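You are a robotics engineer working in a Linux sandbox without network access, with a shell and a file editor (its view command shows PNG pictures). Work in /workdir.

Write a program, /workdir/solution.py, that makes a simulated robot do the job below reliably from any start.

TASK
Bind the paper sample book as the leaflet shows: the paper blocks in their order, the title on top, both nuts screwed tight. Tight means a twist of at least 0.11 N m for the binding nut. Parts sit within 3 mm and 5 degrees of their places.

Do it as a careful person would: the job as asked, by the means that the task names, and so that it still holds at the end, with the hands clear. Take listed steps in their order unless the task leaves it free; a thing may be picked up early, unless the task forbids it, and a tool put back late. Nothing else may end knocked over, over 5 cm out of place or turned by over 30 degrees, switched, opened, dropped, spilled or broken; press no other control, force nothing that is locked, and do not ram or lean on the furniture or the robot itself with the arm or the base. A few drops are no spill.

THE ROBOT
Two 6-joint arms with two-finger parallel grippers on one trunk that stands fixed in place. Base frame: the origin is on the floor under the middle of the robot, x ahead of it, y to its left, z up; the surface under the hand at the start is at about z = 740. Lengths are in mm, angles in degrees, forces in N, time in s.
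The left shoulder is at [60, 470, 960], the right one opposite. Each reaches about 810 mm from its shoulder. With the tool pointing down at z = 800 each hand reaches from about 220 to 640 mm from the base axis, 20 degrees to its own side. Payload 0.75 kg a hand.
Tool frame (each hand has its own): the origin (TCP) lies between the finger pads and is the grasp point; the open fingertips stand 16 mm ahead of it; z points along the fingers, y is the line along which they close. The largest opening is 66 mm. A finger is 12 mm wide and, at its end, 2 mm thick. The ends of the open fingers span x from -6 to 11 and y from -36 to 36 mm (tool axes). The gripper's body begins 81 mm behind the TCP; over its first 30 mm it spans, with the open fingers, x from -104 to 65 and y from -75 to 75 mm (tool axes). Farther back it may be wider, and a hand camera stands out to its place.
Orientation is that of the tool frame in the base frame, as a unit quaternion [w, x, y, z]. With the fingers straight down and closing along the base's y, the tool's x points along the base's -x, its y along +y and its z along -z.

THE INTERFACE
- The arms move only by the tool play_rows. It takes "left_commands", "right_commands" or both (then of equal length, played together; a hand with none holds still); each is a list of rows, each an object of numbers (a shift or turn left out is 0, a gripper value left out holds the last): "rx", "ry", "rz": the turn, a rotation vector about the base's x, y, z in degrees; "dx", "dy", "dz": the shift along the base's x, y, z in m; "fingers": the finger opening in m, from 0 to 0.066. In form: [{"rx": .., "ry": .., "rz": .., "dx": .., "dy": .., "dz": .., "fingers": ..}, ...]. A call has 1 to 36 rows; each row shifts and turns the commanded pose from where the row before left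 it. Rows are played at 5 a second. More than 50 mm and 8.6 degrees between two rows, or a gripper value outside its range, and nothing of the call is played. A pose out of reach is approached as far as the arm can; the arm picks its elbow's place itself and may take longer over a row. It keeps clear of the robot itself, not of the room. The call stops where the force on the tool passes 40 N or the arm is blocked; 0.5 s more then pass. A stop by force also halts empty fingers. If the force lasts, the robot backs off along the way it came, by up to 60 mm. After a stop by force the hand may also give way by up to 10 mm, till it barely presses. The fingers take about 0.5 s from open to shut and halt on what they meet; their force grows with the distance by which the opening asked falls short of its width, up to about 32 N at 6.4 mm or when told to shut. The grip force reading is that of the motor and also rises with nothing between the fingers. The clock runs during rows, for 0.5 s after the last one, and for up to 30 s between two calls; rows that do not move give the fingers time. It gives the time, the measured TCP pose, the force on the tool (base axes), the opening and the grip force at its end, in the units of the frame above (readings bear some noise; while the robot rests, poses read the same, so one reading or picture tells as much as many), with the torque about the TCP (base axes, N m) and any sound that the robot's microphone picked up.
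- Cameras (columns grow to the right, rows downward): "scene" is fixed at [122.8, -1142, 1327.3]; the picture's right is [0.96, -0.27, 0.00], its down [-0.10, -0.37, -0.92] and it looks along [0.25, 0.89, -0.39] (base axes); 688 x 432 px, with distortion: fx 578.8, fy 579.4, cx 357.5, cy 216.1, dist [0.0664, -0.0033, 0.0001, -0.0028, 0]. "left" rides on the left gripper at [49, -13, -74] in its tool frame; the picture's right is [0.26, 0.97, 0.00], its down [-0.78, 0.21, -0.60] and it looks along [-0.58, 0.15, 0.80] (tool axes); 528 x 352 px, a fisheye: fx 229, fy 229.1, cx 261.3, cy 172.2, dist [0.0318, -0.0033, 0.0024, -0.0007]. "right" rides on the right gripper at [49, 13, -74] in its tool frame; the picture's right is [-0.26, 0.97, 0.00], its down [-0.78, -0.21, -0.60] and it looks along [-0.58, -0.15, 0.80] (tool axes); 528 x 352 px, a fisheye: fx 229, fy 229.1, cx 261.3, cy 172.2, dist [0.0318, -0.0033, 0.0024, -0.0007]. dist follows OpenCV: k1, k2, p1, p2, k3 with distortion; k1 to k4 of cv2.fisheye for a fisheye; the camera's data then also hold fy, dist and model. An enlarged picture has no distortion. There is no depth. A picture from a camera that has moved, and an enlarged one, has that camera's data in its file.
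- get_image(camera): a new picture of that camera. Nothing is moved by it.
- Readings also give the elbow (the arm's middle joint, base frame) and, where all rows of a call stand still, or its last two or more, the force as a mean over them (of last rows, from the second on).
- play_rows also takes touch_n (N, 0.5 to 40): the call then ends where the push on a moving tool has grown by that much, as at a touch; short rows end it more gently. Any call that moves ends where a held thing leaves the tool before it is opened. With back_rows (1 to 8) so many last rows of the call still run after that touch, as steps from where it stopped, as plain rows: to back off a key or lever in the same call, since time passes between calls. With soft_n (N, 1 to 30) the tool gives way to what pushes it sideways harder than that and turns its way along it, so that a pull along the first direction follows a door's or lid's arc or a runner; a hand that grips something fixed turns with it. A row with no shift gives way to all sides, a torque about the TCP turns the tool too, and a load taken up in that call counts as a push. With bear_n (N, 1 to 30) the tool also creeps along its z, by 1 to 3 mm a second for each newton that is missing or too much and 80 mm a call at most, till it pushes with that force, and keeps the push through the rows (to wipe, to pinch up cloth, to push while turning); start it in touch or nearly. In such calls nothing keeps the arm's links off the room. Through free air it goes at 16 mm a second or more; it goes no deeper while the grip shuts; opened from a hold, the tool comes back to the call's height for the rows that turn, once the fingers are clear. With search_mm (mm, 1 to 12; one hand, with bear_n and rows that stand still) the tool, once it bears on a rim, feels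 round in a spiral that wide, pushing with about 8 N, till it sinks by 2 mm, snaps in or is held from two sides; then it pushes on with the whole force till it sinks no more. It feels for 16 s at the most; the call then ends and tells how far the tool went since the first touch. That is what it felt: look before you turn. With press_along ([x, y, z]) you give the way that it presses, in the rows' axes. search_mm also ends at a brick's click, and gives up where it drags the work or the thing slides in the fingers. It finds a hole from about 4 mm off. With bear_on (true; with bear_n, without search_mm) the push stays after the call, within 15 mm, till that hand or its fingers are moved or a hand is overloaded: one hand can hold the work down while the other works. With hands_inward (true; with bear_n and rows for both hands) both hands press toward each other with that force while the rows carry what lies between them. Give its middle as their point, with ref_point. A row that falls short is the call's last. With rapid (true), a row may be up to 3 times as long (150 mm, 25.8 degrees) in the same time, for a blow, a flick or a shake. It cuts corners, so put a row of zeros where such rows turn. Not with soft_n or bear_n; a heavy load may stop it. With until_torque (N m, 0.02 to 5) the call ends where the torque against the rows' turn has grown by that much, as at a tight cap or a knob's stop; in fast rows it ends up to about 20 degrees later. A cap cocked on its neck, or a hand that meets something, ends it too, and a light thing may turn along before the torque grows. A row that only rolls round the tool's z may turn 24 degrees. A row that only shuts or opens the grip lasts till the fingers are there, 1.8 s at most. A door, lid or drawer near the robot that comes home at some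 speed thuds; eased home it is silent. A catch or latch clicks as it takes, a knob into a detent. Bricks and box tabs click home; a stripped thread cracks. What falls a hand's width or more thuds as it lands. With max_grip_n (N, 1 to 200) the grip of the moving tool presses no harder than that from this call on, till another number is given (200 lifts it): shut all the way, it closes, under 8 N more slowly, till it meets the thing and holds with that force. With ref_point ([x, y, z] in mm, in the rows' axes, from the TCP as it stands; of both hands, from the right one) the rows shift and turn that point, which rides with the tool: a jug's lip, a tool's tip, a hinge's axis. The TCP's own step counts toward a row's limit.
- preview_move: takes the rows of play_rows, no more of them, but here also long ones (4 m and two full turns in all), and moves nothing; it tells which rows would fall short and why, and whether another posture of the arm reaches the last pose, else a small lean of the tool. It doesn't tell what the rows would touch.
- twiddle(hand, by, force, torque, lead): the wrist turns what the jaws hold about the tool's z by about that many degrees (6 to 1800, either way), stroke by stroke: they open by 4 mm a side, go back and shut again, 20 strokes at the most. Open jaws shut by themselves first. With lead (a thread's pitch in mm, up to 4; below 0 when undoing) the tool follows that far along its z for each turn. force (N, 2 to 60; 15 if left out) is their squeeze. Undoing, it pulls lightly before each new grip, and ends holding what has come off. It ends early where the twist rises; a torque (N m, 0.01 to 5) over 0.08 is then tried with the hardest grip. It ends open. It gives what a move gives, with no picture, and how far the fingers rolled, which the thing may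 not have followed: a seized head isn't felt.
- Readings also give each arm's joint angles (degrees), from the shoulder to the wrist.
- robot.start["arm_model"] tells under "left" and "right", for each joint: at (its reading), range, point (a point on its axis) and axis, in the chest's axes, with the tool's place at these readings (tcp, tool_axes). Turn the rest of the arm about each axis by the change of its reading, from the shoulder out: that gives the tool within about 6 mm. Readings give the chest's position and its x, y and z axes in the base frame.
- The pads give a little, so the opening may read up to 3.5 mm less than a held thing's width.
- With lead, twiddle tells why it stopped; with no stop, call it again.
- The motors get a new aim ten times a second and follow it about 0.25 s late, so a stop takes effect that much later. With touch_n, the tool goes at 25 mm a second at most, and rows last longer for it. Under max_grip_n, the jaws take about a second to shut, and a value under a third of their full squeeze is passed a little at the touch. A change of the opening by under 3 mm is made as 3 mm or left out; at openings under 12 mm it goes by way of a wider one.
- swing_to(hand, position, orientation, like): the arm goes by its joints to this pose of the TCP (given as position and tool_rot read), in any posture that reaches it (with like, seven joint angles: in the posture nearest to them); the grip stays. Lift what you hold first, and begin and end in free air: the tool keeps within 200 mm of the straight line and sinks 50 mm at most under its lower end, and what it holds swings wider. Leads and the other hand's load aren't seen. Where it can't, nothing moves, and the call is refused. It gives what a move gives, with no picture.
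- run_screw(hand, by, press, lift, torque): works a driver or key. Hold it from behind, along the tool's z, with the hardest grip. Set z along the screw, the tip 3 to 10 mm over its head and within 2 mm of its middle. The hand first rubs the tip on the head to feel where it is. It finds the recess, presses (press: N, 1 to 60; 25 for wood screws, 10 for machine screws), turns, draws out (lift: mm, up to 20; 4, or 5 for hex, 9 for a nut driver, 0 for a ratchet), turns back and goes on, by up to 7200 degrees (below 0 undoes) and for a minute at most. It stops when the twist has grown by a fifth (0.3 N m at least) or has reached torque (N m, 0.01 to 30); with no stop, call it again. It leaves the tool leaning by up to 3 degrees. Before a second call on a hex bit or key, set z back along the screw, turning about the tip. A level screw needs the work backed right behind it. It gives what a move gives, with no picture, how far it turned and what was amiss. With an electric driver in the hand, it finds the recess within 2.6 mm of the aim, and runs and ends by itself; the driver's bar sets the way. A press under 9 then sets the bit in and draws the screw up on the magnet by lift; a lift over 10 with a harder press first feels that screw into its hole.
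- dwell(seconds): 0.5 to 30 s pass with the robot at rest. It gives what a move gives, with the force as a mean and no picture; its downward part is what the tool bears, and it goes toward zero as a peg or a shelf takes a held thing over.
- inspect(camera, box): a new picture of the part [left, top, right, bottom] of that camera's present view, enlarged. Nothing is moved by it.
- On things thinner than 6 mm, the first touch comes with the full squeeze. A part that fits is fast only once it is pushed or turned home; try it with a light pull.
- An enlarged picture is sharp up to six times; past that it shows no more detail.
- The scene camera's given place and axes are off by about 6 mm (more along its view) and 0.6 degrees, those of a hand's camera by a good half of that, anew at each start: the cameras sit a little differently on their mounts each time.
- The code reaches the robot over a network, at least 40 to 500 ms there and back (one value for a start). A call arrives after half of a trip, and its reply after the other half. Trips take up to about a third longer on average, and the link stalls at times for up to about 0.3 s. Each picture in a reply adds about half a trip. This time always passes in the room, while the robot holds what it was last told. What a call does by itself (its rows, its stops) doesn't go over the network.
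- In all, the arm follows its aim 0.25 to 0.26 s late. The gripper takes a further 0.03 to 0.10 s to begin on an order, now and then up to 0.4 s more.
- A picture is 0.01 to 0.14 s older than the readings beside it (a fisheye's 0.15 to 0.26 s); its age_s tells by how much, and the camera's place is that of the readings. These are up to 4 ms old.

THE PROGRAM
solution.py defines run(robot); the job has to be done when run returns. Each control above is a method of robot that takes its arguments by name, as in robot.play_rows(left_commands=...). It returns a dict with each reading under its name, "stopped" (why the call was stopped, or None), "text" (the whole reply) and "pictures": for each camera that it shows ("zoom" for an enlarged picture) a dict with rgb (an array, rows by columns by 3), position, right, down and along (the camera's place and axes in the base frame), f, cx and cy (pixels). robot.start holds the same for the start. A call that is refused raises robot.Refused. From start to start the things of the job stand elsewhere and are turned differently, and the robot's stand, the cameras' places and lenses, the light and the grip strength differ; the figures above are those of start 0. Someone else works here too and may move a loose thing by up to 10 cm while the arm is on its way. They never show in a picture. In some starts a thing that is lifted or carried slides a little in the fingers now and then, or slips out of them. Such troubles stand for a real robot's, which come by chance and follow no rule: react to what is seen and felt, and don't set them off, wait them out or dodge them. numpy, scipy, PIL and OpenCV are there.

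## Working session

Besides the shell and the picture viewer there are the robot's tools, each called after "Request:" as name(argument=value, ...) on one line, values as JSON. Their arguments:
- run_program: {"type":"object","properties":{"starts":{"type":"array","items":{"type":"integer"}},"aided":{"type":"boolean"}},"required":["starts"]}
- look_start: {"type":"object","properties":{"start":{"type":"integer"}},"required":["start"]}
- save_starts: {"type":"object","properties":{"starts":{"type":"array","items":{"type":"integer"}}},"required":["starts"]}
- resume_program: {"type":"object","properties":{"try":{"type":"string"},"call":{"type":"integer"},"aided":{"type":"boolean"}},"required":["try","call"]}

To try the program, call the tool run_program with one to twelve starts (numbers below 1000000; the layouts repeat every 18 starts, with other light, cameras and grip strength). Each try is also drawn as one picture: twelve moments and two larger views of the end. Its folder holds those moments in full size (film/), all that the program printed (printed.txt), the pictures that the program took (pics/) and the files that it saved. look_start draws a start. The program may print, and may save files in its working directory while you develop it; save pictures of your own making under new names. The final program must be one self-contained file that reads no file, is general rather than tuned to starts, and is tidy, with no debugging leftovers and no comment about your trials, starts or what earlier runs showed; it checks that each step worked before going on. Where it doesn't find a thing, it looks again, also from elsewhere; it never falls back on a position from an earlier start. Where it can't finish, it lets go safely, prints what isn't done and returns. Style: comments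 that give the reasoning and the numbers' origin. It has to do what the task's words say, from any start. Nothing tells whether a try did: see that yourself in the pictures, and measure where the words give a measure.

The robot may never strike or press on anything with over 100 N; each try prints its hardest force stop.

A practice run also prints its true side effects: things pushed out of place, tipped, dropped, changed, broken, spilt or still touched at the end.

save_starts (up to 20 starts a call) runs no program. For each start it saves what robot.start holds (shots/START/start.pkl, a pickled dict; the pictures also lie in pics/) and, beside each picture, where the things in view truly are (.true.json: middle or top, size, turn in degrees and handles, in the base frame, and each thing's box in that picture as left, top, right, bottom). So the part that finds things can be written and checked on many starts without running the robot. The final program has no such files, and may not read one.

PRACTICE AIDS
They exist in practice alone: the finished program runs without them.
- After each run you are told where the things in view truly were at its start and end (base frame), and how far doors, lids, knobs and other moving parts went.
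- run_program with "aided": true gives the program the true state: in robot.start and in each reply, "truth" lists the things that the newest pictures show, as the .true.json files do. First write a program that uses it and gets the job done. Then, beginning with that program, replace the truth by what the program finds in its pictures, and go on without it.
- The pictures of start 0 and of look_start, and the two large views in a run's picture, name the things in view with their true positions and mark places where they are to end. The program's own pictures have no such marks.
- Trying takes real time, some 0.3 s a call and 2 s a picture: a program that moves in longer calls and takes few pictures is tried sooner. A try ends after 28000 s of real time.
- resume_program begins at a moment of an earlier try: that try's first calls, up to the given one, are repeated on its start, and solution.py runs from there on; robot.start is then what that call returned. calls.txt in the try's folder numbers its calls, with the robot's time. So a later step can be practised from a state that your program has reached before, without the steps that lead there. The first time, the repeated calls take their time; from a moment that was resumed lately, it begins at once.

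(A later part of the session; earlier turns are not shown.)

```bash
cd /workdir; ls; wc -l src/*.py; cat dbg.py; cat solution.py; cat drv_layers.py
```

```text
__pycache__
an1.py
an10.py
an11.py
an12.py
an13.py
an14.py
an2.py
an3.py
an4.py
an5.py
an6.py
an7.py
an8.py
an9.py
book.py
build.py
col.py
d1.py
d10.py
d11.py
d12.py
d13.py
d14.py
d15.py
d16.py
d17.py
d18.py
d19.py
d2.py
d3.py
d4.py
d5.py
d6.py
d7.py
d8.py
d9.py
dbg.py
dev.py
drv_layers.py
kin.py
mont.py
mounts.pkl
obs.pkl
pics
plot.py
runs
shots
solution.py
src
src_ctx3
start0
t.py
view
vis.py
   74 src/a_geom.py
  162 src/b_view.py
  304 src/c_arm.py
  190 src/d_parts.py
  145 src/e_bench.py
  276 src/f_bind.py
  272 src/g_nuts.py
 1423 total
import pickle,sys,importlib
sys.path.insert(0,'/workdir')
import book; importlib.reload(book)
from book import *
np.set_printoptions(precision=2,suppress=True,linewidth=200)
LOG=[]
_look=Arm.look
def look(self,*a,**k):
    v=_look(self,*a,**k)
    LOG.append(dict(side=self.side,q=v.q,pic=v.picture,opening=self.opening,camera=v.camera,mount=self.mount,tag=TAG[0],t=self.reply['t'])); return v
TAG=['']
Arm.look=look
PLAY=[]
_play=Arm.play
def play(self,c,*a,**k):
    q0=self.q.copy(); r=_play(self,c,*a,**k)
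    PLAY.append(dict(side=self.side,q0=q0,q=self.q.copy(),qc=c[-1].copy(),n=len(c),tag=TAG[0],stopped=r,F=self.reply[self.side+'_wrist_force'],M=self.reply[self.side+'_wrist_torque'],t=self.reply['t'])); return r
Arm.play=play
def save(b,name):
    rs=(b.robot,b.surveys); b.robot=None; sv=[(a,v.picture if hasattr(v,'picture') else a.lens,v.q,66) for a,v in b.surveys]; b.surveys=sv
    for a in b.arms: a.robot=None
    ex={k:b.__dict__.pop(k) for k in('mount_fit','sightings') if k in b.__dict__}
    pickle.dump(b,open(name+'.pkl','wb'))
    b.robot,b.surveys=rs
    for a in b.arms: a.robot=b.robot
def load(robot,path):
    b=pickle.load(open(path,'rb')); b.robot=robot; sv=b.surveys; b.surveys=[]
    for a in b.arms: a.robot=robot
    for a,p,q,o in sv:
        v=View(p,a.tool(q)@a.mount,a.mount,o); v.q=q; v.picture=p; b.surveys.append((a,v))
    return b
def dump(**k): pickle.dump(dict(log=LOG,play=PLAY,**k),open('log.pkl','wb'))
N=[0]
class Count:
    def __init__(s,r): s.r=r; s.start=r.start
    def __getattr__(s,k):
        f=getattr(s.r,k)
        def g(*a,**kw):
            N[0]+=1; out=f(*a,**kw)
            if out.get('stopped'): print('   [stopped %d %s: %s]'%(N[0],k,out['stopped']))
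            ex=[l for l in out['text'].split('\n') if k in('play_rows','dwell','swing_to') and 'joints allow' not in l and not l.startswith(('t:','left_','right_','chest','stopped'))]
            if ex: print('   [%d %s]'%(N[0],ex))
            return out
        return g
def calls(): return 'call %d'%N[0]
import sys,traceback; sys.path.insert(0,'/workdir')
from dbg import *
def run(robot):
  try:
    robot=Count(robot); N[0]=400
    b=load(robot,'/workdir/runs/023_start1/front.pkl'); b.__class__=Fastener
    for a in b.arms: a.read(robot.start)
    for p in b.layers+[b.book]: p.on_book=False
    b.book.nuts=[None,None]; b.shelves={b.arms[0]:(455,370,BOARD),b.arms[1]:(438,-232,BOARD)}
    for k in range(2):
        TAG[0]='nut%d'%k; b.add_nut(); save(b,'nut%d'%k); print('nut done',calls())
  except Exception: traceback.print_exc(file=sys.stdout)
  finally: dump()
import sys,traceback; sys.path.insert(0,'/workdir')
from dbg import *
RES=''
def run(robot):
  try:
    robot=Count(robot)
    if RES:
        b=load(robot,RES)
        for a in b.arms: a.read(robot.start)
        if not hasattr(b,'site'): b.site=b.book.pose; b.book.seen_by=None
    else:
        b=Binder(robot)
        for a in b.arms: a.anchor(); b.park(a)
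        for p in b.layers+[b.book]: b.find(p)
        for a in b.arms: b.calibrate(a)
        save(b,'cal'); print('cal',calls())
    if not RES or 'cal' in RES:
        b.choose_site(); print('site',to_vector(b.site))
        b.place_book(); save(b,'site'); print('placed',to_vector(b.book.pose),calls())
    for p in b.layers[b.book.layers:]:
        TAG[0]=p.name; print(p.name)
        b.add_layer(p); save(b,p.name.split()[0]); print(' done',calls())
  except Exception: traceback.print_exc(file=sys.stdout)
  finally: dump()
```

```bash
cd /workdir; cat src/a_geom.py src/b_view.py src/c_arm.py
```

```text
from contextlib import suppress
from functools import cached_property
from itertools import product

import cv2
import numpy as np
from scipy import ndimage
from scipy.optimize import least_squares
from scipy.spatial.transform import Rotation


class Trouble(Exception):
    """A step that cannot be done; its text says which."""


class Slipped(Trouble):
    """The thing in the hand has left it."""


# ---------------------------------------------------------------- poses
# A pose is a 4x4 matrix. Lengths are in mm and angles in degrees throughout.

def pose(axes=np.eye(3), origin=(0, 0, 0)):
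    T = np.eye(4)
    T[:3, :3], T[:3, 3] = axes, origin
    return T


def shift(x=0., y=0., z=0.):
    return pose(origin=(x, y, z))


def turn(x=0., y=0., z=0.):
    return pose(cv2.Rodrigues(np.radians([x, y, z]))[0])


def inv(T):
    return pose(T[:3, :3].T, -T[:3, :3].T @ T[:3, 3])


def carry(T, points):
    return np.asarray(points, float) @ T[:3, :3].T + T[:3, 3]


def from_vector(v):
    return pose(turn(*v[3:])[:3, :3], v[:3])


def to_vector(T):
    return np.r_[T[:3, 3], Rotation.from_matrix(T[:3, :3]).as_rotvec(degrees=True)]


def difference(goal, T):
    """Shift and turn, in the base axes, that take T to the goal."""
    return to_vector(pose(goal[:3, :3] @ T[:3, :3].T, goal[:3, 3] - T[:3, 3]))


def lying(x, y, z, yaw):
    return shift(x, y, z) @ turn(z=yaw)


def yaw_of(T):
    return np.degrees(np.arctan2(T[1, 0], T[0, 0]))


def tilt_of(T):
    return np.degrees(np.arccos(min(1., abs(T[2, 2]))))


def wrap(angle):
    return (angle + 180) % 360 - 180


DOWN = turn(x=180)      # fingers straight down, the tool's x along the x of the frame before it


# ---------------------------------------------------------------- pictures

# Colours as log(red / green) and log(blue / green), which shading leaves alone: means over many
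# pictures, some 0.3 apart where a camera's cast is about 0.07. Brass comes out as yellow.
COLOURS = {'purple': (.38, .31), 'blue': (-.28, .28), 'green': (-.44, -.45), 'white': (.04, -.04),
           'pink': (.5, .14), 'yellow': (.12, -.93), 'wood': (.25, -.38), 'table': (-.08, -.2),
           'shaded table': (-.11, -.07), 'room': (-.14, .13)}
COLOUR = {name: index + 1 for index, name in enumerate(COLOURS)}        # 0 stands for unseen

class View:
    """A picture from a hand camera, with that camera's pose as well as it is known."""

    def __init__(self, picture, camera, mount, opening):
        self.rgb = picture['rgb']
        self.size = np.array(self.rgb.shape[1::-1])
        self.focal = np.array([picture['f'], picture.get('fy', picture['f'])])
        self.centre = np.array([picture['cx'], picture['cy']])
        self.fisheye = picture['dist'] if picture.get('model') == 'fisheye' else None
        self.camera = camera
        rgb = self.rgb.astype(np.float32)
        # The lens blurs in linear light, so edges are placed in that; they are picked out in
        # logarithms with most of the brightness taken off, where shadows hardly show.
        self.light = (rgb / 255) ** 2.2
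        log = np.log(rgb + 8)
        self.tone = log - .8 * log.mean(2, keepdims=True)
        self.clear = np.zeros(self.rgb.shape[:2], np.uint8)
        self.clear[3:-3, 3:-3] = 1
        if self.fisheye is not None:        # its picture is a disc, of about 1.15 f
            rows, columns = np.indices(self.clear.shape)
            self.clear[np.hypot(columns - self.centre[0], rows - self.centre[1]) > 1.1 * self.focal[0]] = 0
        for side in (-1, 1):
            self.hide(camera @ inv(mount), FINGER_HULL * (1, side, 1) + (0, side * opening / 2, 0))

    @property
    def eye(self):
        return self.camera[:3, 3]

    def hide(self, T, corners):
        """Leaves out what lies behind the convex body with these corners."""
        between = np.linspace(0, 1, 9)[:, None, None, None]
        points = carry(T, corners[:, None] * between + corners * (1 - between)).reshape(-1, 3)
        pixels = self.pixels(points[carry(inv(self.camera), points)[:, 2] > 5])
        cv2.fillConvexPoly(self.clear, cv2.convexHull(pixels.round().astype(np.int32)), 0)

    def pixels(self, points):
        p = carry(inv(self.camera), points)
        if self.fisheye is None:
            return p[..., :2] / np.maximum(p[..., 2:], 1) * self.focal + self.centre
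        radius = np.hypot(p[..., 0], p[..., 1]) + 1e-9
        angle = np.arctan2(radius, p[..., 2])
        bent = np.minimum(angle, 1.5)
        bent = bent * (1 + sum(k * bent ** (2 * i + 2) for i, k in enumerate(self.fisheye)))
        return p[..., :2] * (bent / radius)[..., None] * self.focal + self.centre

    def sample(self, image, pixels, how=cv2.INTER_LINEAR):
        pixels = np.clip(pixels, -9, 9999).astype(np.float32)
        return cv2.remap(image, pixels[..., 0], pixels[..., 1], how)

    def shows(self, points):
        return self.sample(self.clear, self.pixels(points)[None])[0] > 0

    @cached_property
    def colours(self):
        smooth = cv2.GaussianBlur(self.tone, (0, 0), 1)
        ratios = smooth[..., None, [0, 2]] - smooth[..., None, 1:2]
        nearest = ((ratios - np.float32(list(COLOURS.values()))) ** 2).sum(3).argmin(2)
        return (nearest + 1).astype(np.uint8) * self.clear

    def plan(self, z):
        """Where the plane at height z shows, for a grid of millimetres (columns x, rows y), and the
        base x and y of the grid's first point."""
        span = int(min(380, 1.5 * (self.eye[2] - z)))
        corner = self.eye[:2].round() - span
        x, y = np.meshgrid(corner[0] + np.arange(2 * span), corner[1] + np.arange(2 * span))
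        return self.pixels(np.dstack([x, y, np.full_like(x, z)])), corner


# An outline is an array with a row for each point on an edge: the point, the edge's direction, and
# how far above it a second edge runs that may show instead (the top of a side seen at a slant).

def line(a, b, count, rise=0):
    a, b = np.array(a, float), np.array(b, float)
    along = (np.arange(count)[:, None] + .5) / count
    return np.hstack([a + along * (b - a), np.tile([*(b - a) / np.linalg.norm(b - a), rise], (count, 1))])


def circle(centre, radius, count):
    angle = np.arange(count) * 2 * np.pi / count
    cos, sin, zero = np.cos(angle), np.sin(angle), np.zeros(count)
    return np.c_[centre + radius * np.c_[cos, sin, zero], -sin, cos, zero, zero]


def find_edges(view, T, outline, reach):
    """For each point of the outline, the edge within about `reach` pixels across it: its place,
    the direction across, and how many pixels off it is (infinite if there is none)."""
    points = carry(T, outline[:, :3])
    pixels = view.pixels(points)
    along = view.pixels(points + .1 * outline[:, 3:6] @ T[:3, :3].T) - pixels
    along /= np.linalg.norm(along, axis=1, keepdims=True) + 1e-12
    across = along[:, ::-1] * (-1, 1)
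    steps = np.arange(-reach - 3, reach + 3.1, .5)
    path = pixels[:, None] + steps[:, None] * across[:, None]
    fine = reach <= 3
    profile = np.mean([view.sample(view.light if fine else view.tone, path + side * along[:, None])
                       for side in (-1.5, 0, 1.5)], 0)
    slope = 2 * np.linalg.norm(ndimage.gaussian_filter1d(profile, 1.5, axis=1, order=1), axis=2)
    if fine:
        slope /= 4 * profile.mean((1, 2))[:, None] + .01       # as a contrast, like the other
    peak = np.zeros_like(slope, bool)
    peak[:, 3:-3] = (slope[:, 3:-3] >= slope[:, 2:-4]) & (slope[:, 3:-3] > slope[:, 4:-2])
    best = np.clip(np.argmax(slope * peak * np.exp(-.5 * (steps / reach) ** 2), 1), 1, len(steps) - 2)
    rows = np.arange(len(best))
    before, at, after = (slope[rows, best + k] for k in (-1, 0, 1))
    offset = steps[best] + .25 * (before - after) / np.minimum(before - 2 * at + after, -1e-9)
    found = peak[rows, best] & (at > .02) & view.shows(points)      # grain alone gives about 0.01
    return pixels + offset[:, None] * across, across, np.where(found, abs(offset), np.inf)


class Fit:
    """The pose at which an outline best matches the edges in some views.

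    `outline(eye)` gives it as seen from that place in its own frame. `spread` tells how far the
    pose may be from the guess, along and about the guess's own axes; `slack` how many mm the
    outline may lie off in the picture. `share` is the part of its visible points that met an edge.
    """

    def __init__(self, view, guess, outline, spread, slack):
        scale = view.focal[0] / np.linalg.norm(carry(guess, outline(carry(inv(guess), view.eye))[:, :3].mean(0)) - view.eye)
        reaches = np.geomspace(max(4., slack * scale), 3.5, 4).tolist() + [3, 2]
        state, prior = np.zeros(6), 1 / np.array(spread, float) ** 2
        for reach in reaches:
            T = guess @ from_vector(state)
            edges = outline(carry(inv(T), view.eye))
            places, across, off = find_edges(view, T, edges, reach)
            if reach <= 3 and edges[:, 6].any():
                upper = edges.copy()
                upper[:, 2] += edges[:, 6]
                other = find_edges(view, T, upper, reach)
                nearer = other[2] < off
                for ours, theirs in zip((edges, places, across, off), (upper, *other)):
                    ours[nearer] = theirs[nearer]
            found = np.isfinite(off)
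            points, places, across = edges[found, :3], places[found], across[found]

            def misses(s):
                return ((view.pixels(carry(guess @ from_vector(s), points)) - places) * across).sum(1)
            for step in range(4):
                miss = misses(state)
                slopes = np.array([misses(state + .01 * e) - miss for e in np.eye(6)]).T / .01
                # Neighbouring points err alike, so each counts as if it were good to reach / 2.
                weight = (2 / reach) ** 2 / (1 + (5 * miss / reach) ** 2) ** min(step + 1, 2)
                normal = slopes.T @ (slopes * weight[:, None]) + np.diag(prior)
                state = state - np.linalg.solve(normal, slopes.T @ (weight * miss) + prior * state)
        self.pose, self.covariance, self.view = guess @ from_vector(state), np.linalg.inv(normal), view
        self.outline = edges
        self.visible = view.shows(carry(self.pose, edges[:, :3]))
        near = max(1.2, .55 * scale)        # edges are bevelled
        self.matched = find_edges(view, self.pose, edges, 3.5)[2] < near      # by colour, past a shadow
        self.matched[found] |= abs(misses(state)) < near
        self.share = self.matched.sum() / max(1, self.visible.sum())


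# ---------------------------------------------------------------- the arms

JOINTS = [0, 1, 3, 4, 5, 6]     # of the seven listed, the third does not move
REACH = 600.                    # shoulder to wrist; 606 would be the arm stretched straight
HAND_LENGTH = 200.              # wrist to TCP
OPEN = 66.
TIP_Z = 16.                     # the fingertips' edge in the tool frame ...
PAD_X = 3.7                     # ... and its middle: it runs from x = -1.3 to 8.7
# One finger with a margin round it, y counted outward from its inner face.
FINGER_HULL = np.array([(-2, -.7, 17), (10, -.7, 17), (-2, 3, 17), (10, 3, 17),
                        (-32, 7.5, -66), (22, 7.5, -66), (-32, 62, -66), (22, 62, -66)], float)


def finger_outline(opening):
    """The tip edge and the straight back edge of both fingers (triangulated from pictures)."""
    y = opening / 2 - .1
    one = np.vstack([line((.7, y, TIP_Z), (5.7, y, TIP_Z), 12), line((-2, y + .2, 14), (-9.22, y + 2.24, -6), 20)])
    return np.vstack([one, one * (1, -1, 1, 1, -1, 1, 1)])


def given_camera(picture):
    axes = np.array([picture['right'], picture['down'], picture['along']]).T
    return pose(Rotation.from_matrix(axes).as_matrix(), picture['position'])


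class Arm:
    """One arm with its camera. Its poses are true ones: the readings with the calibration applied."""

    def __init__(self, robot, side):
        self.robot, self.side, self.sign = robot, side, 1 if side == 'left' else -1
        model, chest = robot.start['arm_model'][side], np.array(robot.start['chest position'])
        self.zero = np.array(model['at'])[JOINTS]
        self.pivots = np.array(model['point'])[JOINTS] + chest
        self.axes = np.array(model['axis'])[JOINTS]
        self.axes /= np.linalg.norm(self.axes, axis=1, keepdims=True)
        self.limits = np.array(model['range'])[JOINTS]
        self.flange = pose(Rotation.from_matrix(np.array(model['tool_axes']).T).as_matrix(), model['tcp'] + chest)
        self.shoulder = self.pivots[1]
        self.offset, self.flex = np.zeros(6), np.zeros(6)      # what the motors' readings leave out
        self.lag_change = np.zeros((2, 6))
        self.command, self.anchored = None, False              # joint angles of the commanded pose
        self.load, self.held = None, None                      # the thing in the hand, and its pose there
        self.read(robot.start)
        self.lens = robot.start['pictures'][side]
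        self.given_mount = inv(self.chain(self.q)[0]) @ given_camera(self.lens)
        self.mount, self.mount_covariance = self.given_mount, None

    # -- geometry

    def chain(self, q):
        """The tool's pose for these joint angles, and its shift and turn per degree of each."""
        T, axes, pivots = np.eye(4), [], []
        for axis, pivot, angle in zip(self.axes, self.pivots, q - self.zero):
            axes.append(T[:3, :3] @ axis)
            pivots.append(T[:3, :3] @ pivot + T[:3, 3])
            joint = turn(*axis * angle)
            joint[:3, 3] = pivot - joint[:3, :3] @ pivot
            T = T @ joint
        T = T @ self.flange
        return T, np.vstack([np.radians(np.cross(axes, T[:3, 3] - pivots)).T, np.transpose(axes)])

    def lever(self, q):
        """The lever of the hand's weight about each joint, as a part of its usual length."""
        T, slopes = self.chain(q)
        sink = np.degrees(slopes[2]) + np.cross(slopes[3:].T, -HAND_LENGTH / 2 * T[:3, 2])[:, 2]
        return -sink / (400, 400, 250, 50, 50, 400)

    def tool(self, q=None):
        q = self.q if q is None else q
        return self.chain(q + self.offset + self.flex * self.lever(q))[0]

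    def solve(self, T, q):
        for _ in range(40):
            now, slopes = self.chain(q)
            step = np.linalg.lstsq(slopes, difference(T, now), rcond=None)[0]
            q = q + step * min(1, 15 / (abs(step).max() + 1e-9))
            if abs(step).max() < 1e-3:
                break
        return q

    def stretch(self, T):
        return np.linalg.norm(T[:3, 3] - HAND_LENGTH * T[:3, 2] - self.shoulder)

    def joints_for(self, T, near=None):
        """The readings at which the tool is truly at T (elbow up); None if it cannot get there."""
        if not 170 < self.stretch(T) <= REACH + 2:
            return None
        if near is None:
            x, y = T[:2, 3] - self.shoulder[:2]
            swing = -self.sign * np.degrees(np.arctan2(y, x))
            near = np.array([swing, 20, 85, 0, 75, wrap(swing + self.sign * (yaw_of(T) - 180))])
        q = self.solve(T, near)
        q = q - self.offset - self.flex * self.lever(q)
        q[5] = wrap(q[5])
        return q if ((q > self.limits[:, 0] + 3) & (q < self.limits[:, 1] - 3)).all() else None

    def can_reach(self, *poses):
        return all(self.joints_for(T) is not None for T in poses)

    # -- readings

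    def read(self, reply):
        self.reply = reply
        self.opening = reply[self.side + '_grip_width']
        # The angles come rounded to 0.1 degrees, a millimetre at the tool; the pose refines them.
        q = np.array(reply[self.side + '_joint angles'])[JOINTS]
        w, x, y, z = reply[self.side + '_tool_rot']
        T, slopes = self.chain(q)
        miss = difference(pose(Rotation.from_quat([x, y, z, w]).as_matrix(), reply[self.side + '_position']), T)
        weight = np.array([.5, .5, .5, 1, 1, 1])
        self.q = q + np.linalg.lstsq(np.vstack([slopes * weight[:, None], np.eye(6)]),
                                     np.r_[miss * weight, np.zeros(6)], rcond=None)[0]
        return reply

    def preview(self):
        """A stand-in for the picture that the camera would take now, to tell where things would show."""
        return View(self.lens, self.tool() @ self.mount, self.mount, self.opening)

    def look(self, points=None, margin=12, at_load=False):
        """A new picture: the whole view, or an enlargement round these points."""
        if points is None:
            picture = self.robot.get_image(camera=self.side)['pictures'][self.side]
        else:
            whole = self.preview()
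            pixels = np.clip(whole.pixels(points), 0, whole.size)
            low, high = np.maximum(pixels.min(0) - margin, 0), np.minimum(pixels.max(0) + margin, whole.size)
            picture = self.robot.inspect(camera=self.side, box=[int(v) for v in (*low, *high)])['pictures']['zoom']
        self.q = self.solve(given_camera(picture) @ inv(self.given_mount), self.q)      # the arm creeps
        view = View(picture, self.tool() @ self.mount, self.mount, self.opening)
        view.q, view.picture = self.q, picture
        if self.load and not at_load:
            view.hide(self.tool() @ self.held, self.load.corners() * 1.04)
        return view

    def calibrate_mount(self):
        """Finds where the camera truly sits (up to 7 mm from its given place) from the open fingers."""
        view = self.look(carry(self.tool(), finger_outline(OPEN)[:, :3]), 30)
        view.clear[:] = 1
        outline = finger_outline(self.opening)
        fit = max((Fit(view, self.tool() @ shift(*start), lambda eye: outline, (9, 9, 9, .3, .3, .3), 3)
                   for start in product((-4, 0, 4), repeat=3)), key=lambda fit: fit.share)
        if fit.share > .9:
            self.mount, self.mount_covariance = inv(fit.pose) @ view.camera, fit.covariance
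        return fit.share > .9

    def calibrate(self, sightings):
        """Fits the joints' offsets so that the parts lie level, at their heights, and at the same
        place in every view. Each sighting is a part and its Fit."""
        def weight(covariance, shift_error, turn_error):
            floor = np.diag(np.repeat([shift_error, turn_error], 3) ** 2)
            return np.linalg.cholesky(np.linalg.inv(covariance + floor)).T
        weights = [weight(fit.covariance, .4, .2) for part, fit in sightings]      # the joints' play
        parts, mount = {part: fit.pose for part, fit in sightings}, self.mount
        prior = np.diag(1 / np.r_[.01, [2.5] * 5, [.5] * 6, [1] * 6, [50, 50, 1, 10] * len(parts)])
        prior[12:18, 12:18] = weight(self.mount_covariance, .1, .01)

        def misses(values):
            self.offset, self.flex, self.mount = values[:6], values[6:12], inv(from_vector(values[12:18])) @ mount
            for (part, T), (x, y, z, yaw) in zip(parts.items(), values[18:].reshape(-1, 4)):
                part.pose = lying(T[0, 3] + x, T[1, 3] + y, part.floor + z, yaw_of(T) + yaw)
            return np.concatenate([prior @ values] + [
                w @ to_vector(inv(part.pose) @ self.tool(fit.view.q) @ self.mount @ inv(fit.view.camera) @ fit.pose)
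                for (part, fit), w in zip(sightings, weights)])
        values = np.zeros(len(prior))
        for scale in (10, 2):       # a part that someone moved between two views must not count
            values = least_squares(misses, values, loss='cauchy', f_scale=scale, max_nfev=15).x
        return misses(values)[len(prior):].reshape(-1, 6)

    # -- moving

    def lag(self):
        """How far each joint stays off its command after moving up (first row) or down (second).
        Friction and sag, measured on moves both ways; the shoulder's grows with the arm's stretch."""
        sag = 1.5 * self.lever(self.q)[1]
        return np.array([[-.13, .3, 0, -.2, -.22, -.2], [.1, sag, .95, .2, .2, .17]]) + self.lag_change

    def anchor(self):
        """Sets the command outright. It is not known at first, nor after a call that was cut short."""
        command = self.q - self.lag().mean(0)
        T = self.chain(command)[0]
        x, y, z, w = Rotation.from_matrix(T[:3, :3]).as_quat()
        self.read(self.robot.swing_to(hand=self.side, position=T[:3, 3].tolist(), orientation=[w, x, y, z],
                                      like=self.reply[self.side + '_joint angles']))
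        self.command, self.anchored = command, True

    def play(self, commands, opening=None):
        """Plays commands given as joint angles, after setting the fingers if an opening is given.
        Returns why the call was cut short, or None."""
        poses = [self.chain(q)[0] for q in [self.command, *commands]]
        steps = [difference(b, a) / (1000, 1000, 1000, 1, 1, 1) for a, b in zip(poses, poses[1:])]
        rows = [] if opening is None else [{'fingers': opening / 1000}]
        rows += [dict(zip(('dx', 'dy', 'dz', 'rx', 'ry', 'rz'), step.tolist())) for step in steps] + [{'dz': 0.}]
        for first in range(0, len(rows), 36):
            stopped = self.read(self.robot.play_rows(**{self.side + '_commands': rows[first:first + 36]}))['stopped']
            if stopped:
                break
        if stopped:     # the command is set to where the arm was then
            self.command, self.anchored = self.q, False
        elif commands:
            self.command = commands[-1]
        self.check_load()
        return stopped

    def check_load(self):
        if self.load and self.opening < self.grasp - min(6, self.grasp / 2):
            thing, self.load = self.load, None
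            thing.pose = self.tool() @ self.held
            raise Slipped(f'the {thing.name} has slipped out of the {self.side} hand')

    def move(self, goal, stride=30.):
        """Goes straight to the goal, some `stride` mm a row, each joint commanded ahead by its lag."""
        end = self.joints_for(goal)
        if end is None:
            raise Trouble(f'the {self.side} arm cannot reach {goal[:3, 3].round()}')
        begin, here = self.q, self.tool()[:3, 3]
        travel = end - begin
        roll = abs(travel[5] - travel[0]) + abs(travel[3:5]).max() / 2 + abs(travel[[1, 2, 4]].sum())
        count = int(np.ceil(1.3 * max(np.linalg.norm(goal[:3, 3] - here) / stride, roll / 5, .5)))
        shares = np.linspace(0, 1, count + 1)
        shares -= .3 * np.sin(2 * np.pi * shares) / (2 * np.pi)       # eases in and out
        path = [begin]
        for share in shares[1:-1]:
            q = begin + share * travel
            between = self.joints_for(pose(self.tool(q)[:3, :3], here + share * (goal[:3, 3] - here)), q)
            path.append(q if between is None else between)
        path.append(end)
        up, down = self.lag()
        ways = np.clip(np.diff(path, axis=0) / np.diff(shares)[:, None] / .15, -1, 1)
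        stopped = self.play([q - (up + down) / 2 - way * (up - down) / 2 for q, way in zip(path[1:], ways)])
        if not stopped:     # friction differs from robot to robot, and sag from pose to pose
            moved = np.array([travel > .5, travel < -.5]) & (abs(self.q - end) < 1.5)
            self.lag_change = .9 * self.lag_change + .5 * moved * (self.q - end)
        return stopped

    def relax(self):
        """Commands each joint to the middle of its play, where it neither moves nor pushes."""
        self.play([self.q - self.lag().mean(0)])

    def roll(self, angle, opening=None):
        """Turns the last joint alone to this angle, as fast as a row may."""
        count = int(np.ceil(abs(angle - self.command[5]) / 23))
        return self.play([np.r_[self.command[:5], q] for q in np.linspace(self.command[5], angle, count + 1)[1:]], opening)

    def fingers(self, opening):
        self.play([], opening)

    def close_on(self, thing, width):
        """Shuts the fingers; tells whether they hold something of that width (the pads give a little)."""
        self.fingers(0)
        if width - 3.6 < self.opening < width + 2:
            self.load, self.held, self.grasp = thing, inv(self.tool()) @ thing.pose, self.opening
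        return self.load is not None

    def let_go(self, opening=OPEN):
        self.load = None
        self.fingers(opening)

    def lower(self, gate, held, tolerance, depth):
        """Lowers the frame `held`, which rides with the tool, through the gate and straight on by
        `depth`, or till it meets something. Returns how far below the gate it has got.

        Every move shakes the joints by some tenths of a degree, but one that is commanded to the
        middle of its play mostly stays put. So the wrist alone takes aim, and once that is within
        the tolerance the shoulder alone goes down.
        """
        up, down = self.lag()
        command = self.q - (up + down) / 2
        command[1] = self.q[1] - up[1] - .3 * (down[1] - up[1])
        bias = -(up + down)[3:] / 2
        sways = [(0, 3.5), (0, -3.5), (3.5, 0), (-3.5, 0)] * 2
        self.trace = []
        for _ in range(70):
            tool, slopes = self.tool(), self.chain(self.q + self.offset)[1]
            now = tool @ held
            slopes[:3] += np.radians(np.cross(slopes[3:].T, now[:3, 3] - tool[:3, 3])).T
            slopes, height = slopes[np.ix_([0, 1, 2, 5], [1, 3, 4, 5])], now[2, 3] - gate[2, 3]
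            push = (command[1] - self.q[1] + up[1]) * -slopes[2, 0]               # in mm, of about 1.2 N each
            # A hole may catch on the shoulder below a post's thread; swaying under a light push frees it.
            caught = push > 3 and 8 < -height < depth - 3 and len(sways) > 0
            miss = difference(gate @ shift(*sways.pop(0)) if caught else gate, now)[[0, 1, 2, 5]]
            if caught:
                stride, miss[2] = 5 - push, 0
            elif height < -4:
                stride = np.clip(depth + height + .7, 1.5, 4)
                miss[2] = -stride
            else:
                stride = min(max(2.5, height - 6), max(1.5, depth + height + .7))
                miss[2] = -height if height > 0 else -stride / 2       # the height at which the aim counts
            step = np.linalg.solve(slopes, miss)
            aside = np.linalg.norm((slopes[:, 1:] @ step[1:]) * (1, 1, 0, .7))     # a degree is 0.7 mm at the holes
            self.trace.append((height, aside, push, caught))
            blocked = push > (8 if height < -4 else 5) and not caught
            if height < -depth or blocked or (abs(height) < .7 and aside > 2.5 * tolerance):
                break
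            bias += .25 * np.clip(step[1:], -.4, .4) * (height > 0)
            slack = .15 if height > -4 else .22         # the wrist's own friction
            command[3:] = self.q[3:] + step[1:] + bias + np.clip(.6 * step[1:], -slack, slack)
            if aside < tolerance or not .7 < height < 8:
                command[1] += stride / -slopes[2, 0]
            if self.play([command.copy()]):
                break
        return -height
```

```bash
cd /workdir; cat src/d_parts.py
```

```text
# ---------------------------------------------------------------- the parts
# A flat part's frame: origin in the middle of its underside, x along it, y toward its holes.
# Sizes are as measured in enlarged pictures.

TABLE, BOARD = 740., 748.
RISER = 756.            # the flat parts start on ribs of the boards, this high
HOLES = np.array([(40., 18.), (-40., 18.)])     # the right arm's and the left arm's
HOLE_RADIUS, POST_RADIUS, POST_TOP = 3.4, 2.9, 56.2


class Part:
    """A cover or a block of paper, and where it was last seen."""

    def __init__(self, name, colour, length, width, thickness, floor=RISER):
        self.name, self.colour, self.floor = name, colour, floor
        self.half, self.thickness, self.top = np.array([length, width]) / 2, thickness, thickness
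        self.titled = name == 'front cover'     # its white label tells it from the back cover
        self.pose, self.seen_by = None, None
        self.on_book = False                    # if so, it may lie on any colour

    def corners(self):
        return np.array([(x * self.half[0], y * self.half[1], z) for x, y, z in product((-1, 1), (-1, 1), (0, self.top))])

    def border(self, eye):
        """Where its colour ends: at the lower edge of a side that faces the eye, else at the upper."""
        edges = []
        for axis, sign in product((0, 1), (-1, 1)):
            rise = self.thickness if eye[axis] * sign > self.half[axis] else 0
            a, b = np.r_[self.half - 2, self.top - rise], np.r_[2 - self.half, self.top - rise]
            a[axis] = b[axis] = sign * self.half[axis]
            edges.append(line(a, b, 36 if axis else 18, rise))
        return np.vstack(edges)

    def outline(self, eye):
        return np.vstack([self.border(eye)] + [circle((*hole, self.top), HOLE_RADIUS, 20) for hole in HOLES])

    def matches(self, blob):
        """Whether a patch of its colour may be this part, or some of it."""
        if self.colour == 'white' and blob.contrast < 1.15:     # the table, too, is grey in some lights
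            return False
        if self.colour == 'purple' and (blob.white > .1) != self.titled:
            return False
        return blob.area > (4000 if blob.whole else 900) and blob.length < 190 and blob.width < 125

    def mask(self, view):
        return view.colours == COLOUR[self.colour]

    def spot(self, view):
        """The patches that may be this part, the likeliest first."""
        pixels, corner = view.plan(self.floor + self.top)
        mask, colours, brightness = (view.sample(image, pixels, cv2.INTER_NEAREST) for image in
                                     (self.mask(view).astype(np.uint8), view.colours, view.rgb[..., 1]))
        mask = cv2.morphologyEx(mask, cv2.MORPH_OPEN, np.ones((4, 4)))
        blobs = [Blob(contour, colours, brightness, corner)
                 for contour in cv2.findContours(mask, cv2.RETR_EXTERNAL, cv2.CHAIN_APPROX_SIMPLE)[0]
                 if cv2.contourArea(contour) > 60]
        blobs = [blob for blob in blobs if (self.on_book or blob.grounded > .55) and self.matches(blob)]
        return sorted(blobs, key=lambda blob: -blob.area * (self.on_book + blob.grounded))

    def measure(self, view, blob, level):
        """The Fit of the part to its patch, or None. `level`: how many degrees it may lean, or seem to."""
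        top = np.r_[blob.centre, self.floor + self.top]
        places = [top]
        if blob.whole:      # the patch's length tells its distance, should it not lie where it did
            places.append(view.eye + (top - view.eye) * 2 * self.half[0] / blob.length)
        for roll, (x, y, z) in product((0, -16, 16) if level > 8 else (0,), places):
            fits = [Fit(view, lying(x, y, z - self.top, blob.yaw + flip) @ turn(x=roll), self.outline,
                        (8, 8, 8, level, level, 5), 5) for flip in (0, 180)]
            best = max(fits, key=lambda fit: fit.matched.sum())
            if best.share > .85 and best.visible.mean() > .6:
                return best


def flank_points(eye, centre, radius):
    """Where the lines of sight graze an upright cylinder."""
    away = np.array(eye[:2]) - centre
    bearing, spread = np.arctan2(away[1], away[0]), np.arccos(min(1, radius / np.linalg.norm(away)))
    return [centre + radius * np.array([np.cos(a), np.sin(a)]) for a in (bearing - spread, bearing + spread)]


def post_outline(eye, hole, foot):
    """A post from height `foot` up: its flanks as far as the chamfer, and the flat disc at its tip."""
    flanks = [line((*p, foot + 2), (*p, POST_TOP - 2), 14) for p in flank_points(eye, hole, POST_RADIUS)]
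    return np.vstack(flanks + [circle((*hole, POST_TOP), 2, 16)])


class Book(Part):
    """The back cover with its posts, known by the topmost of the layers threaded on them."""

    def __init__(self):
        super().__init__('book', 'purple', 127, 60, 3, TABLE)
        self.layers = 0
        self.nuts = [None, None]        # for each post, how high the middle of its nut is

    def add(self, part):
        self.layers += 1
        self.top += part.thickness
        self.colour, self.titled, self.half, self.thickness = part.colour, part.titled, part.half, part.thickness

    def corners(self):
        return np.vstack([super().corners(), np.c_[HOLES, [POST_TOP] * 2]])

    def tips(self, eye, foot=POST_TOP - 13):
        """The posts from that height up, or the nuts on them."""
        return np.vstack([post_outline(eye, hole, max(foot, self.top)) if nut is None
                          else Nut.outline(eye - (*hole, nut)) + (*hole, nut, 0, 0, 0, 0)
                          for hole, nut in zip(HOLES, self.nuts)])

    def outline(self, eye):
        return np.vstack([self.border(eye), self.tips(eye, 0)])


class Nut(Part):
    """A knurled nut, alike at both ends. Its frame: origin in its middle, z along the bore."""

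    # Radius and height of its rims, from the mouth of the bore round to the other face.
    RIMS = np.array([(4.1, 5), (9.05, 5), (9.8, 4.2), (9.8, -4.2), (9.05, -5), (4.1, -5)])

    def __init__(self):
        super().__init__('nut', 'yellow', 20, 20, 5, BOARD)

    def corners(self):
        return np.vstack([circle((0, 0, z), 10.5, 8)[:, :3] for z in (-5, 5)])

    @classmethod
    def outline(cls, eye):
        """The face toward the eye, and the silhouette: where a band that shows meets one that doesn't."""
        rims = cls.RIMS * (1, np.sign(eye[2]))
        rings = [circle((0, 0, z), radius, 36) for radius, z in rims]
        shows = [((eye - ring[:, :3]) * np.c_[ring[:, :2] / a[0] * (a[1] - b[1]), np.full(36, b[0] - a[0])]).sum(1) > 0
                 for ring, a, b in zip(rings, rims, rims[1:])]
        edges = [rings[k][shows[k - 1] != shows[k]] for k in range(1, 5)]
        if abs(eye[2]) > .25 * np.linalg.norm(eye):
            edges[:1] = rings[:2]
        if np.linalg.norm(eye[:2]) > .3 * np.linalg.norm(eye):
            flanks = flank_points(eye, (0, 0), 9.8)
            edges += [line((*p, -4), (*p, 4), 5) for p in flanks]
        return np.vstack(edges)

    def mask(self, view):
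        """Brass, and the glare where it mirrors a lamp."""
        glare = (view.rgb[..., :2].min(2) > 240) & (view.clear > 0)
        return ndimage.binary_fill_holes(super().mask(view) | glare)

    def matches(self, blob):
        return 120 < blob.area < 750 and blob.length < 36

    def measure(self, view, blob, level=None):
        """It may lie flat, lean on a board's edge or stand on its rim: the best of all these counts."""
        mask, best, best_score = self.mask(view), None, 0
        for tilt, yaw in [(0, 0), *product((40,), range(0, 360, 45)), *product((85,), range(0, 180, 45))]:
            guess = lying(*blob.centre, self.floor + self.top, yaw) @ turn(y=tilt)
            fit = Fit(view, guess, self.outline, (5, 5, 5, 15, 15, .1), 3)
            body = np.zeros(mask.shape, np.uint8)
            rim = view.pixels(carry(fit.pose, fit.outline[:, :3]))
            cv2.fillConvexPoly(body, cv2.convexHull(rim.round().astype(np.int32)), 1)
            near = cv2.dilate(body, np.ones((1 + int(np.ptp(rim[:, 0]) / 3),) * 2)) & view.clear
            overlap = (mask & body).sum() / max(1, ((mask | body) & near).sum())
            fit.overlap=overlap
            if fit.share > .75 and overlap > .7 and fit.share + overlap > best_score:
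                best, best_score = fit, fit.share + overlap
        if best and tilt_of(best.pose) < 18:        # nothing here props it up so little
            best.pose = shift(*best.pose[:3, 3])
        elif best and best.pose[2, 2] < 0:
            best.pose = best.pose @ DOWN
        return best


class Blob:
    """A patch of one colour in a plan: its enclosing rectangle and what lies in and round it."""

    def __init__(self, contour, plan, brightness, corner):
        centre, sides, angle = cv2.minAreaRect(contour)
        self.centre, self.length, self.width = corner + centre, max(sides), min(sides)
        self.yaw = angle if sides[0] >= sides[1] else angle + 90
        x, y, w, h = cv2.boundingRect(contour)
        near, bright = (np.pad(image, 14)[y:y + h + 28, x:x + w + 28] for image in (plan, brightness))
        outside = np.ones_like(near)
        cv2.fillConvexPoly(outside, cv2.convexHull(contour) - (x - 14, y - 14), 0)
        distance = cv2.distanceTransform(outside, cv2.DIST_L2, 3)
        self.area = int((outside == 0).sum())
        self.white = (near[outside == 0] == COLOUR['white']).mean()
        self.whole = (near[distance < 3] == 0).mean() < .01
        around = (distance > 4) & (distance < 14) & (near > 0)
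        # Real things lie on wood or table; the leaflet's drawings are surrounded by white.
        ground = [COLOUR[c] for c in ('wood', 'table', 'shaded table')]
        self.grounded = np.isin(near[around], ground).sum() / max(1, around.sum())
        self.contrast = bright[outside == 0].mean() * around.sum() / max(1, bright[around].sum())
```

```bash
cd /workdir; cat src/e_bench.py
```

```text
# ---------------------------------------------------------------- finding things

TRAVEL = 835.       # fingertips this high clear the posts, with a part in the hand too
SURVEY = 275.       # a camera this high over a thing keeps the hand clear of the leaflet
STATIONS = [(400, 300), (530, 300), (400, 60), (280, 300), (620, 330), (530, 60), (280, 60), (450, 500)]


class Bench:
    """Both arms and what they know of the table."""

    def __init__(self, robot):
        self.robot = robot
        self.arms = [Arm(robot, side) for side in ('left', 'right')]
        self.busy = None
        self.book = Book()
        # In the order of the leaflet's steps.
        self.layers = [Part(colour + ' block', colour, 124.8, 57.8, 8)
                       for colour in ('blue', 'green', 'yellow', 'pink', 'white')]
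        self.layers.append(Part('front cover', 'purple', 127, 60, 3))
        self.surveys = []
        for arm in self.arms:
            self.note(arm, arm.preview())

    def note(self, arm, view):
        view.q = arm.q
        self.surveys.append((arm, view))
        return view

    def nearest_arm(self, point):
        return min(self.arms, key=lambda arm: np.linalg.norm(arm.shoulder[:2] - point[:2]))

    def other(self, arm):
        return self.arms[1 - self.arms.index(arm)]

    def park(self, arm):
        self.travel(arm, lying(280, 400 * arm.sign, 950, 180) @ DOWN)

    def go(self, arm, goal, height=TRAVEL):
        """Takes this arm to the goal, once the other one is out of its way."""
        if self.busy not in (None, arm):
            self.park(self.busy)
        self.busy = arm
        return self.travel(arm, goal, height)

    def travel(self, arm, goal, height=TRAVEL):
        """Up, across and down: the fingertips cross at this height at least."""
        here = arm.tool()
        stops = [goal]
        if np.linalg.norm(goal[:2, 3] - here[:2, 3]) > 10 or abs(difference(goal, here)[3:]).max() > 10:
            rises = [height - carry(T, (0, 0, TIP_Z))[2] for T in (here, goal)]
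            stops = [self.leaned(arm, shift(z=rise) @ T) for T, rise in zip((here, goal), rises) if rise > 3] + stops
        for stop in stops:
            stopped = arm.move(stop)
            if stopped:
                return stopped
            if not arm.anchored and carry(stop, (0, 0, TIP_Z))[2] > height - 5:
                arm.anchor()

    @staticmethod
    def leaned(arm, T, pivot=None, most=45):
        """The pose, leaned toward the shoulder about the pivot as far as it takes to reach it."""
        pivot = T[:3, 3] if pivot is None else pivot
        x, y = (pivot - arm.shoulder)[:2] / np.linalg.norm((pivot - arm.shoulder)[:2])
        for angle in range(0, most + 1, 1):
            goal = shift(*pivot) @ turn(y * angle, -x * angle) @ shift(*-pivot) @ T
            if arm.stretch(goal) < REACH - 3:
                break
        return goal

    def overlook(self, arm, point, distance, yaw=None, slant=.18):
        """The pose from which the camera sees the point from that far, in the part of the picture
        that the fingers leave free: `slant` is the tangent of its angle with the tool's z."""
        if yaw is None:
            yaw = np.degrees(np.arctan2(*(arm.shoulder - point)[1::-1]))
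        aim = arm.mount[:3, 3] + distance * np.array([-slant, 0, 1])
        return self.leaned(arm, lying(*point, yaw) @ DOWN @ shift(*-aim), np.array(point, float))

    def survey(self, arm, x, y):
        goal = self.overlook(arm, np.array([x, y, RISER]), SURVEY)
        if arm.can_reach(goal):
            self.go(arm, goal)
            return self.note(arm, arm.look())

    def search(self, thing, recognise, since=0):
        """Looks over the table till `recognise(view)` gives a result; it also gives the places that
        deserve a closer look. Pictures from number `since` on are tried first."""
        views, leads, followed = [view for arm, view in self.surveys[since:]], [], []
        if thing.pose is not None:
            leads.append(thing.pose[:2, 3])
        stations = [np.array([x, y * arm.sign]) for arm in sorted(self.arms, key=lambda a: a is not self.busy)
                    for x, y in STATIONS]
        while views or leads or stations:
            if views:
                result, places = recognise(views.pop())
                if result is not None:
                    return result
                leads += [p for p in places if p[0] > 150 and np.linalg.norm(p - self.nearest_arm(p).shoulder[:2]) < 780]
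                continue
            place = leads.pop(0) if leads else stations.pop(0)
            if all(np.linalg.norm(place - done) > 30 for done in followed):
                followed.append(place)
                view = self.survey(self.nearest_arm(place), *place)
                views += [view] if view else []
        raise Trouble(f'the {thing.name} is nowhere to be seen')

    def find(self, part, since=0, level=4):
        def recognise(view):
            blobs = part.spot(view)[:2]
            fits = [part.measure(view, blob, level) for blob in blobs]
            fits = [fit for fit in fits if fit and fit.share > .88 and fit.visible.mean() > .8]
            return fits[0].pose if fits else None, [blob.centre for blob in blobs]
        part.pose = self.search(part, recognise, since)

    def sight(self, arm, part, level=None, margin=15):
        """Measures the part in an enlarged picture from where the hand is. None if it isn't there."""
        view = arm.look(carry(part.pose, part.corners() * (*1 + margin / part.half, 1)))
        for blob in part.spot(view)[:2]:
            fit = part.measure(view, blob, level)
            if fit:
                part.pose, part.seen_by = fit.pose, arm
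                return fit

    def calibrate(self, arm):
        """The readings are degrees off the true angles; the parts near this arm serve as its target."""
        parts = sorted(self.layers, key=lambda part: np.linalg.norm(part.pose[:3, 3] - arm.shoulder))[:3]
        parts.sort(key=lambda part: part.pose[0, 3])
        # Three rolls of the hand, and the same parts from places well apart.
        visits = [(parts[0], 190, 180), (parts[2], 190, 180), (parts[2], 245, -90), (parts[0], 245, -90), (parts[1], 245, 90)]
        sightings = []
        for target, distance, yaw in visits:
            self.go(arm, self.overlook(arm, target.pose[:3, 3], distance, yaw * arm.sign))
            if arm.mount_covariance is None:
                arm.calibrate_mount()
            for part in parts:
                if part is target or arm.preview().shows(carry(part.pose, part.corners() * (.8, .8, 1))).mean() > .7:
                    fit = self.sight(arm, part, 5)
                    sightings += [(part, fit)] if fit else []
        if len(sightings) < 5 or arm.mount_covariance is None:
            raise Trouble(f'the {arm.side} camera cannot be calibrated')
        misses = arm.calibrate(sightings)
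        for owner, view in self.surveys:
            view.camera = owner.tool(view.q) @ owner.mount
        return misses
```

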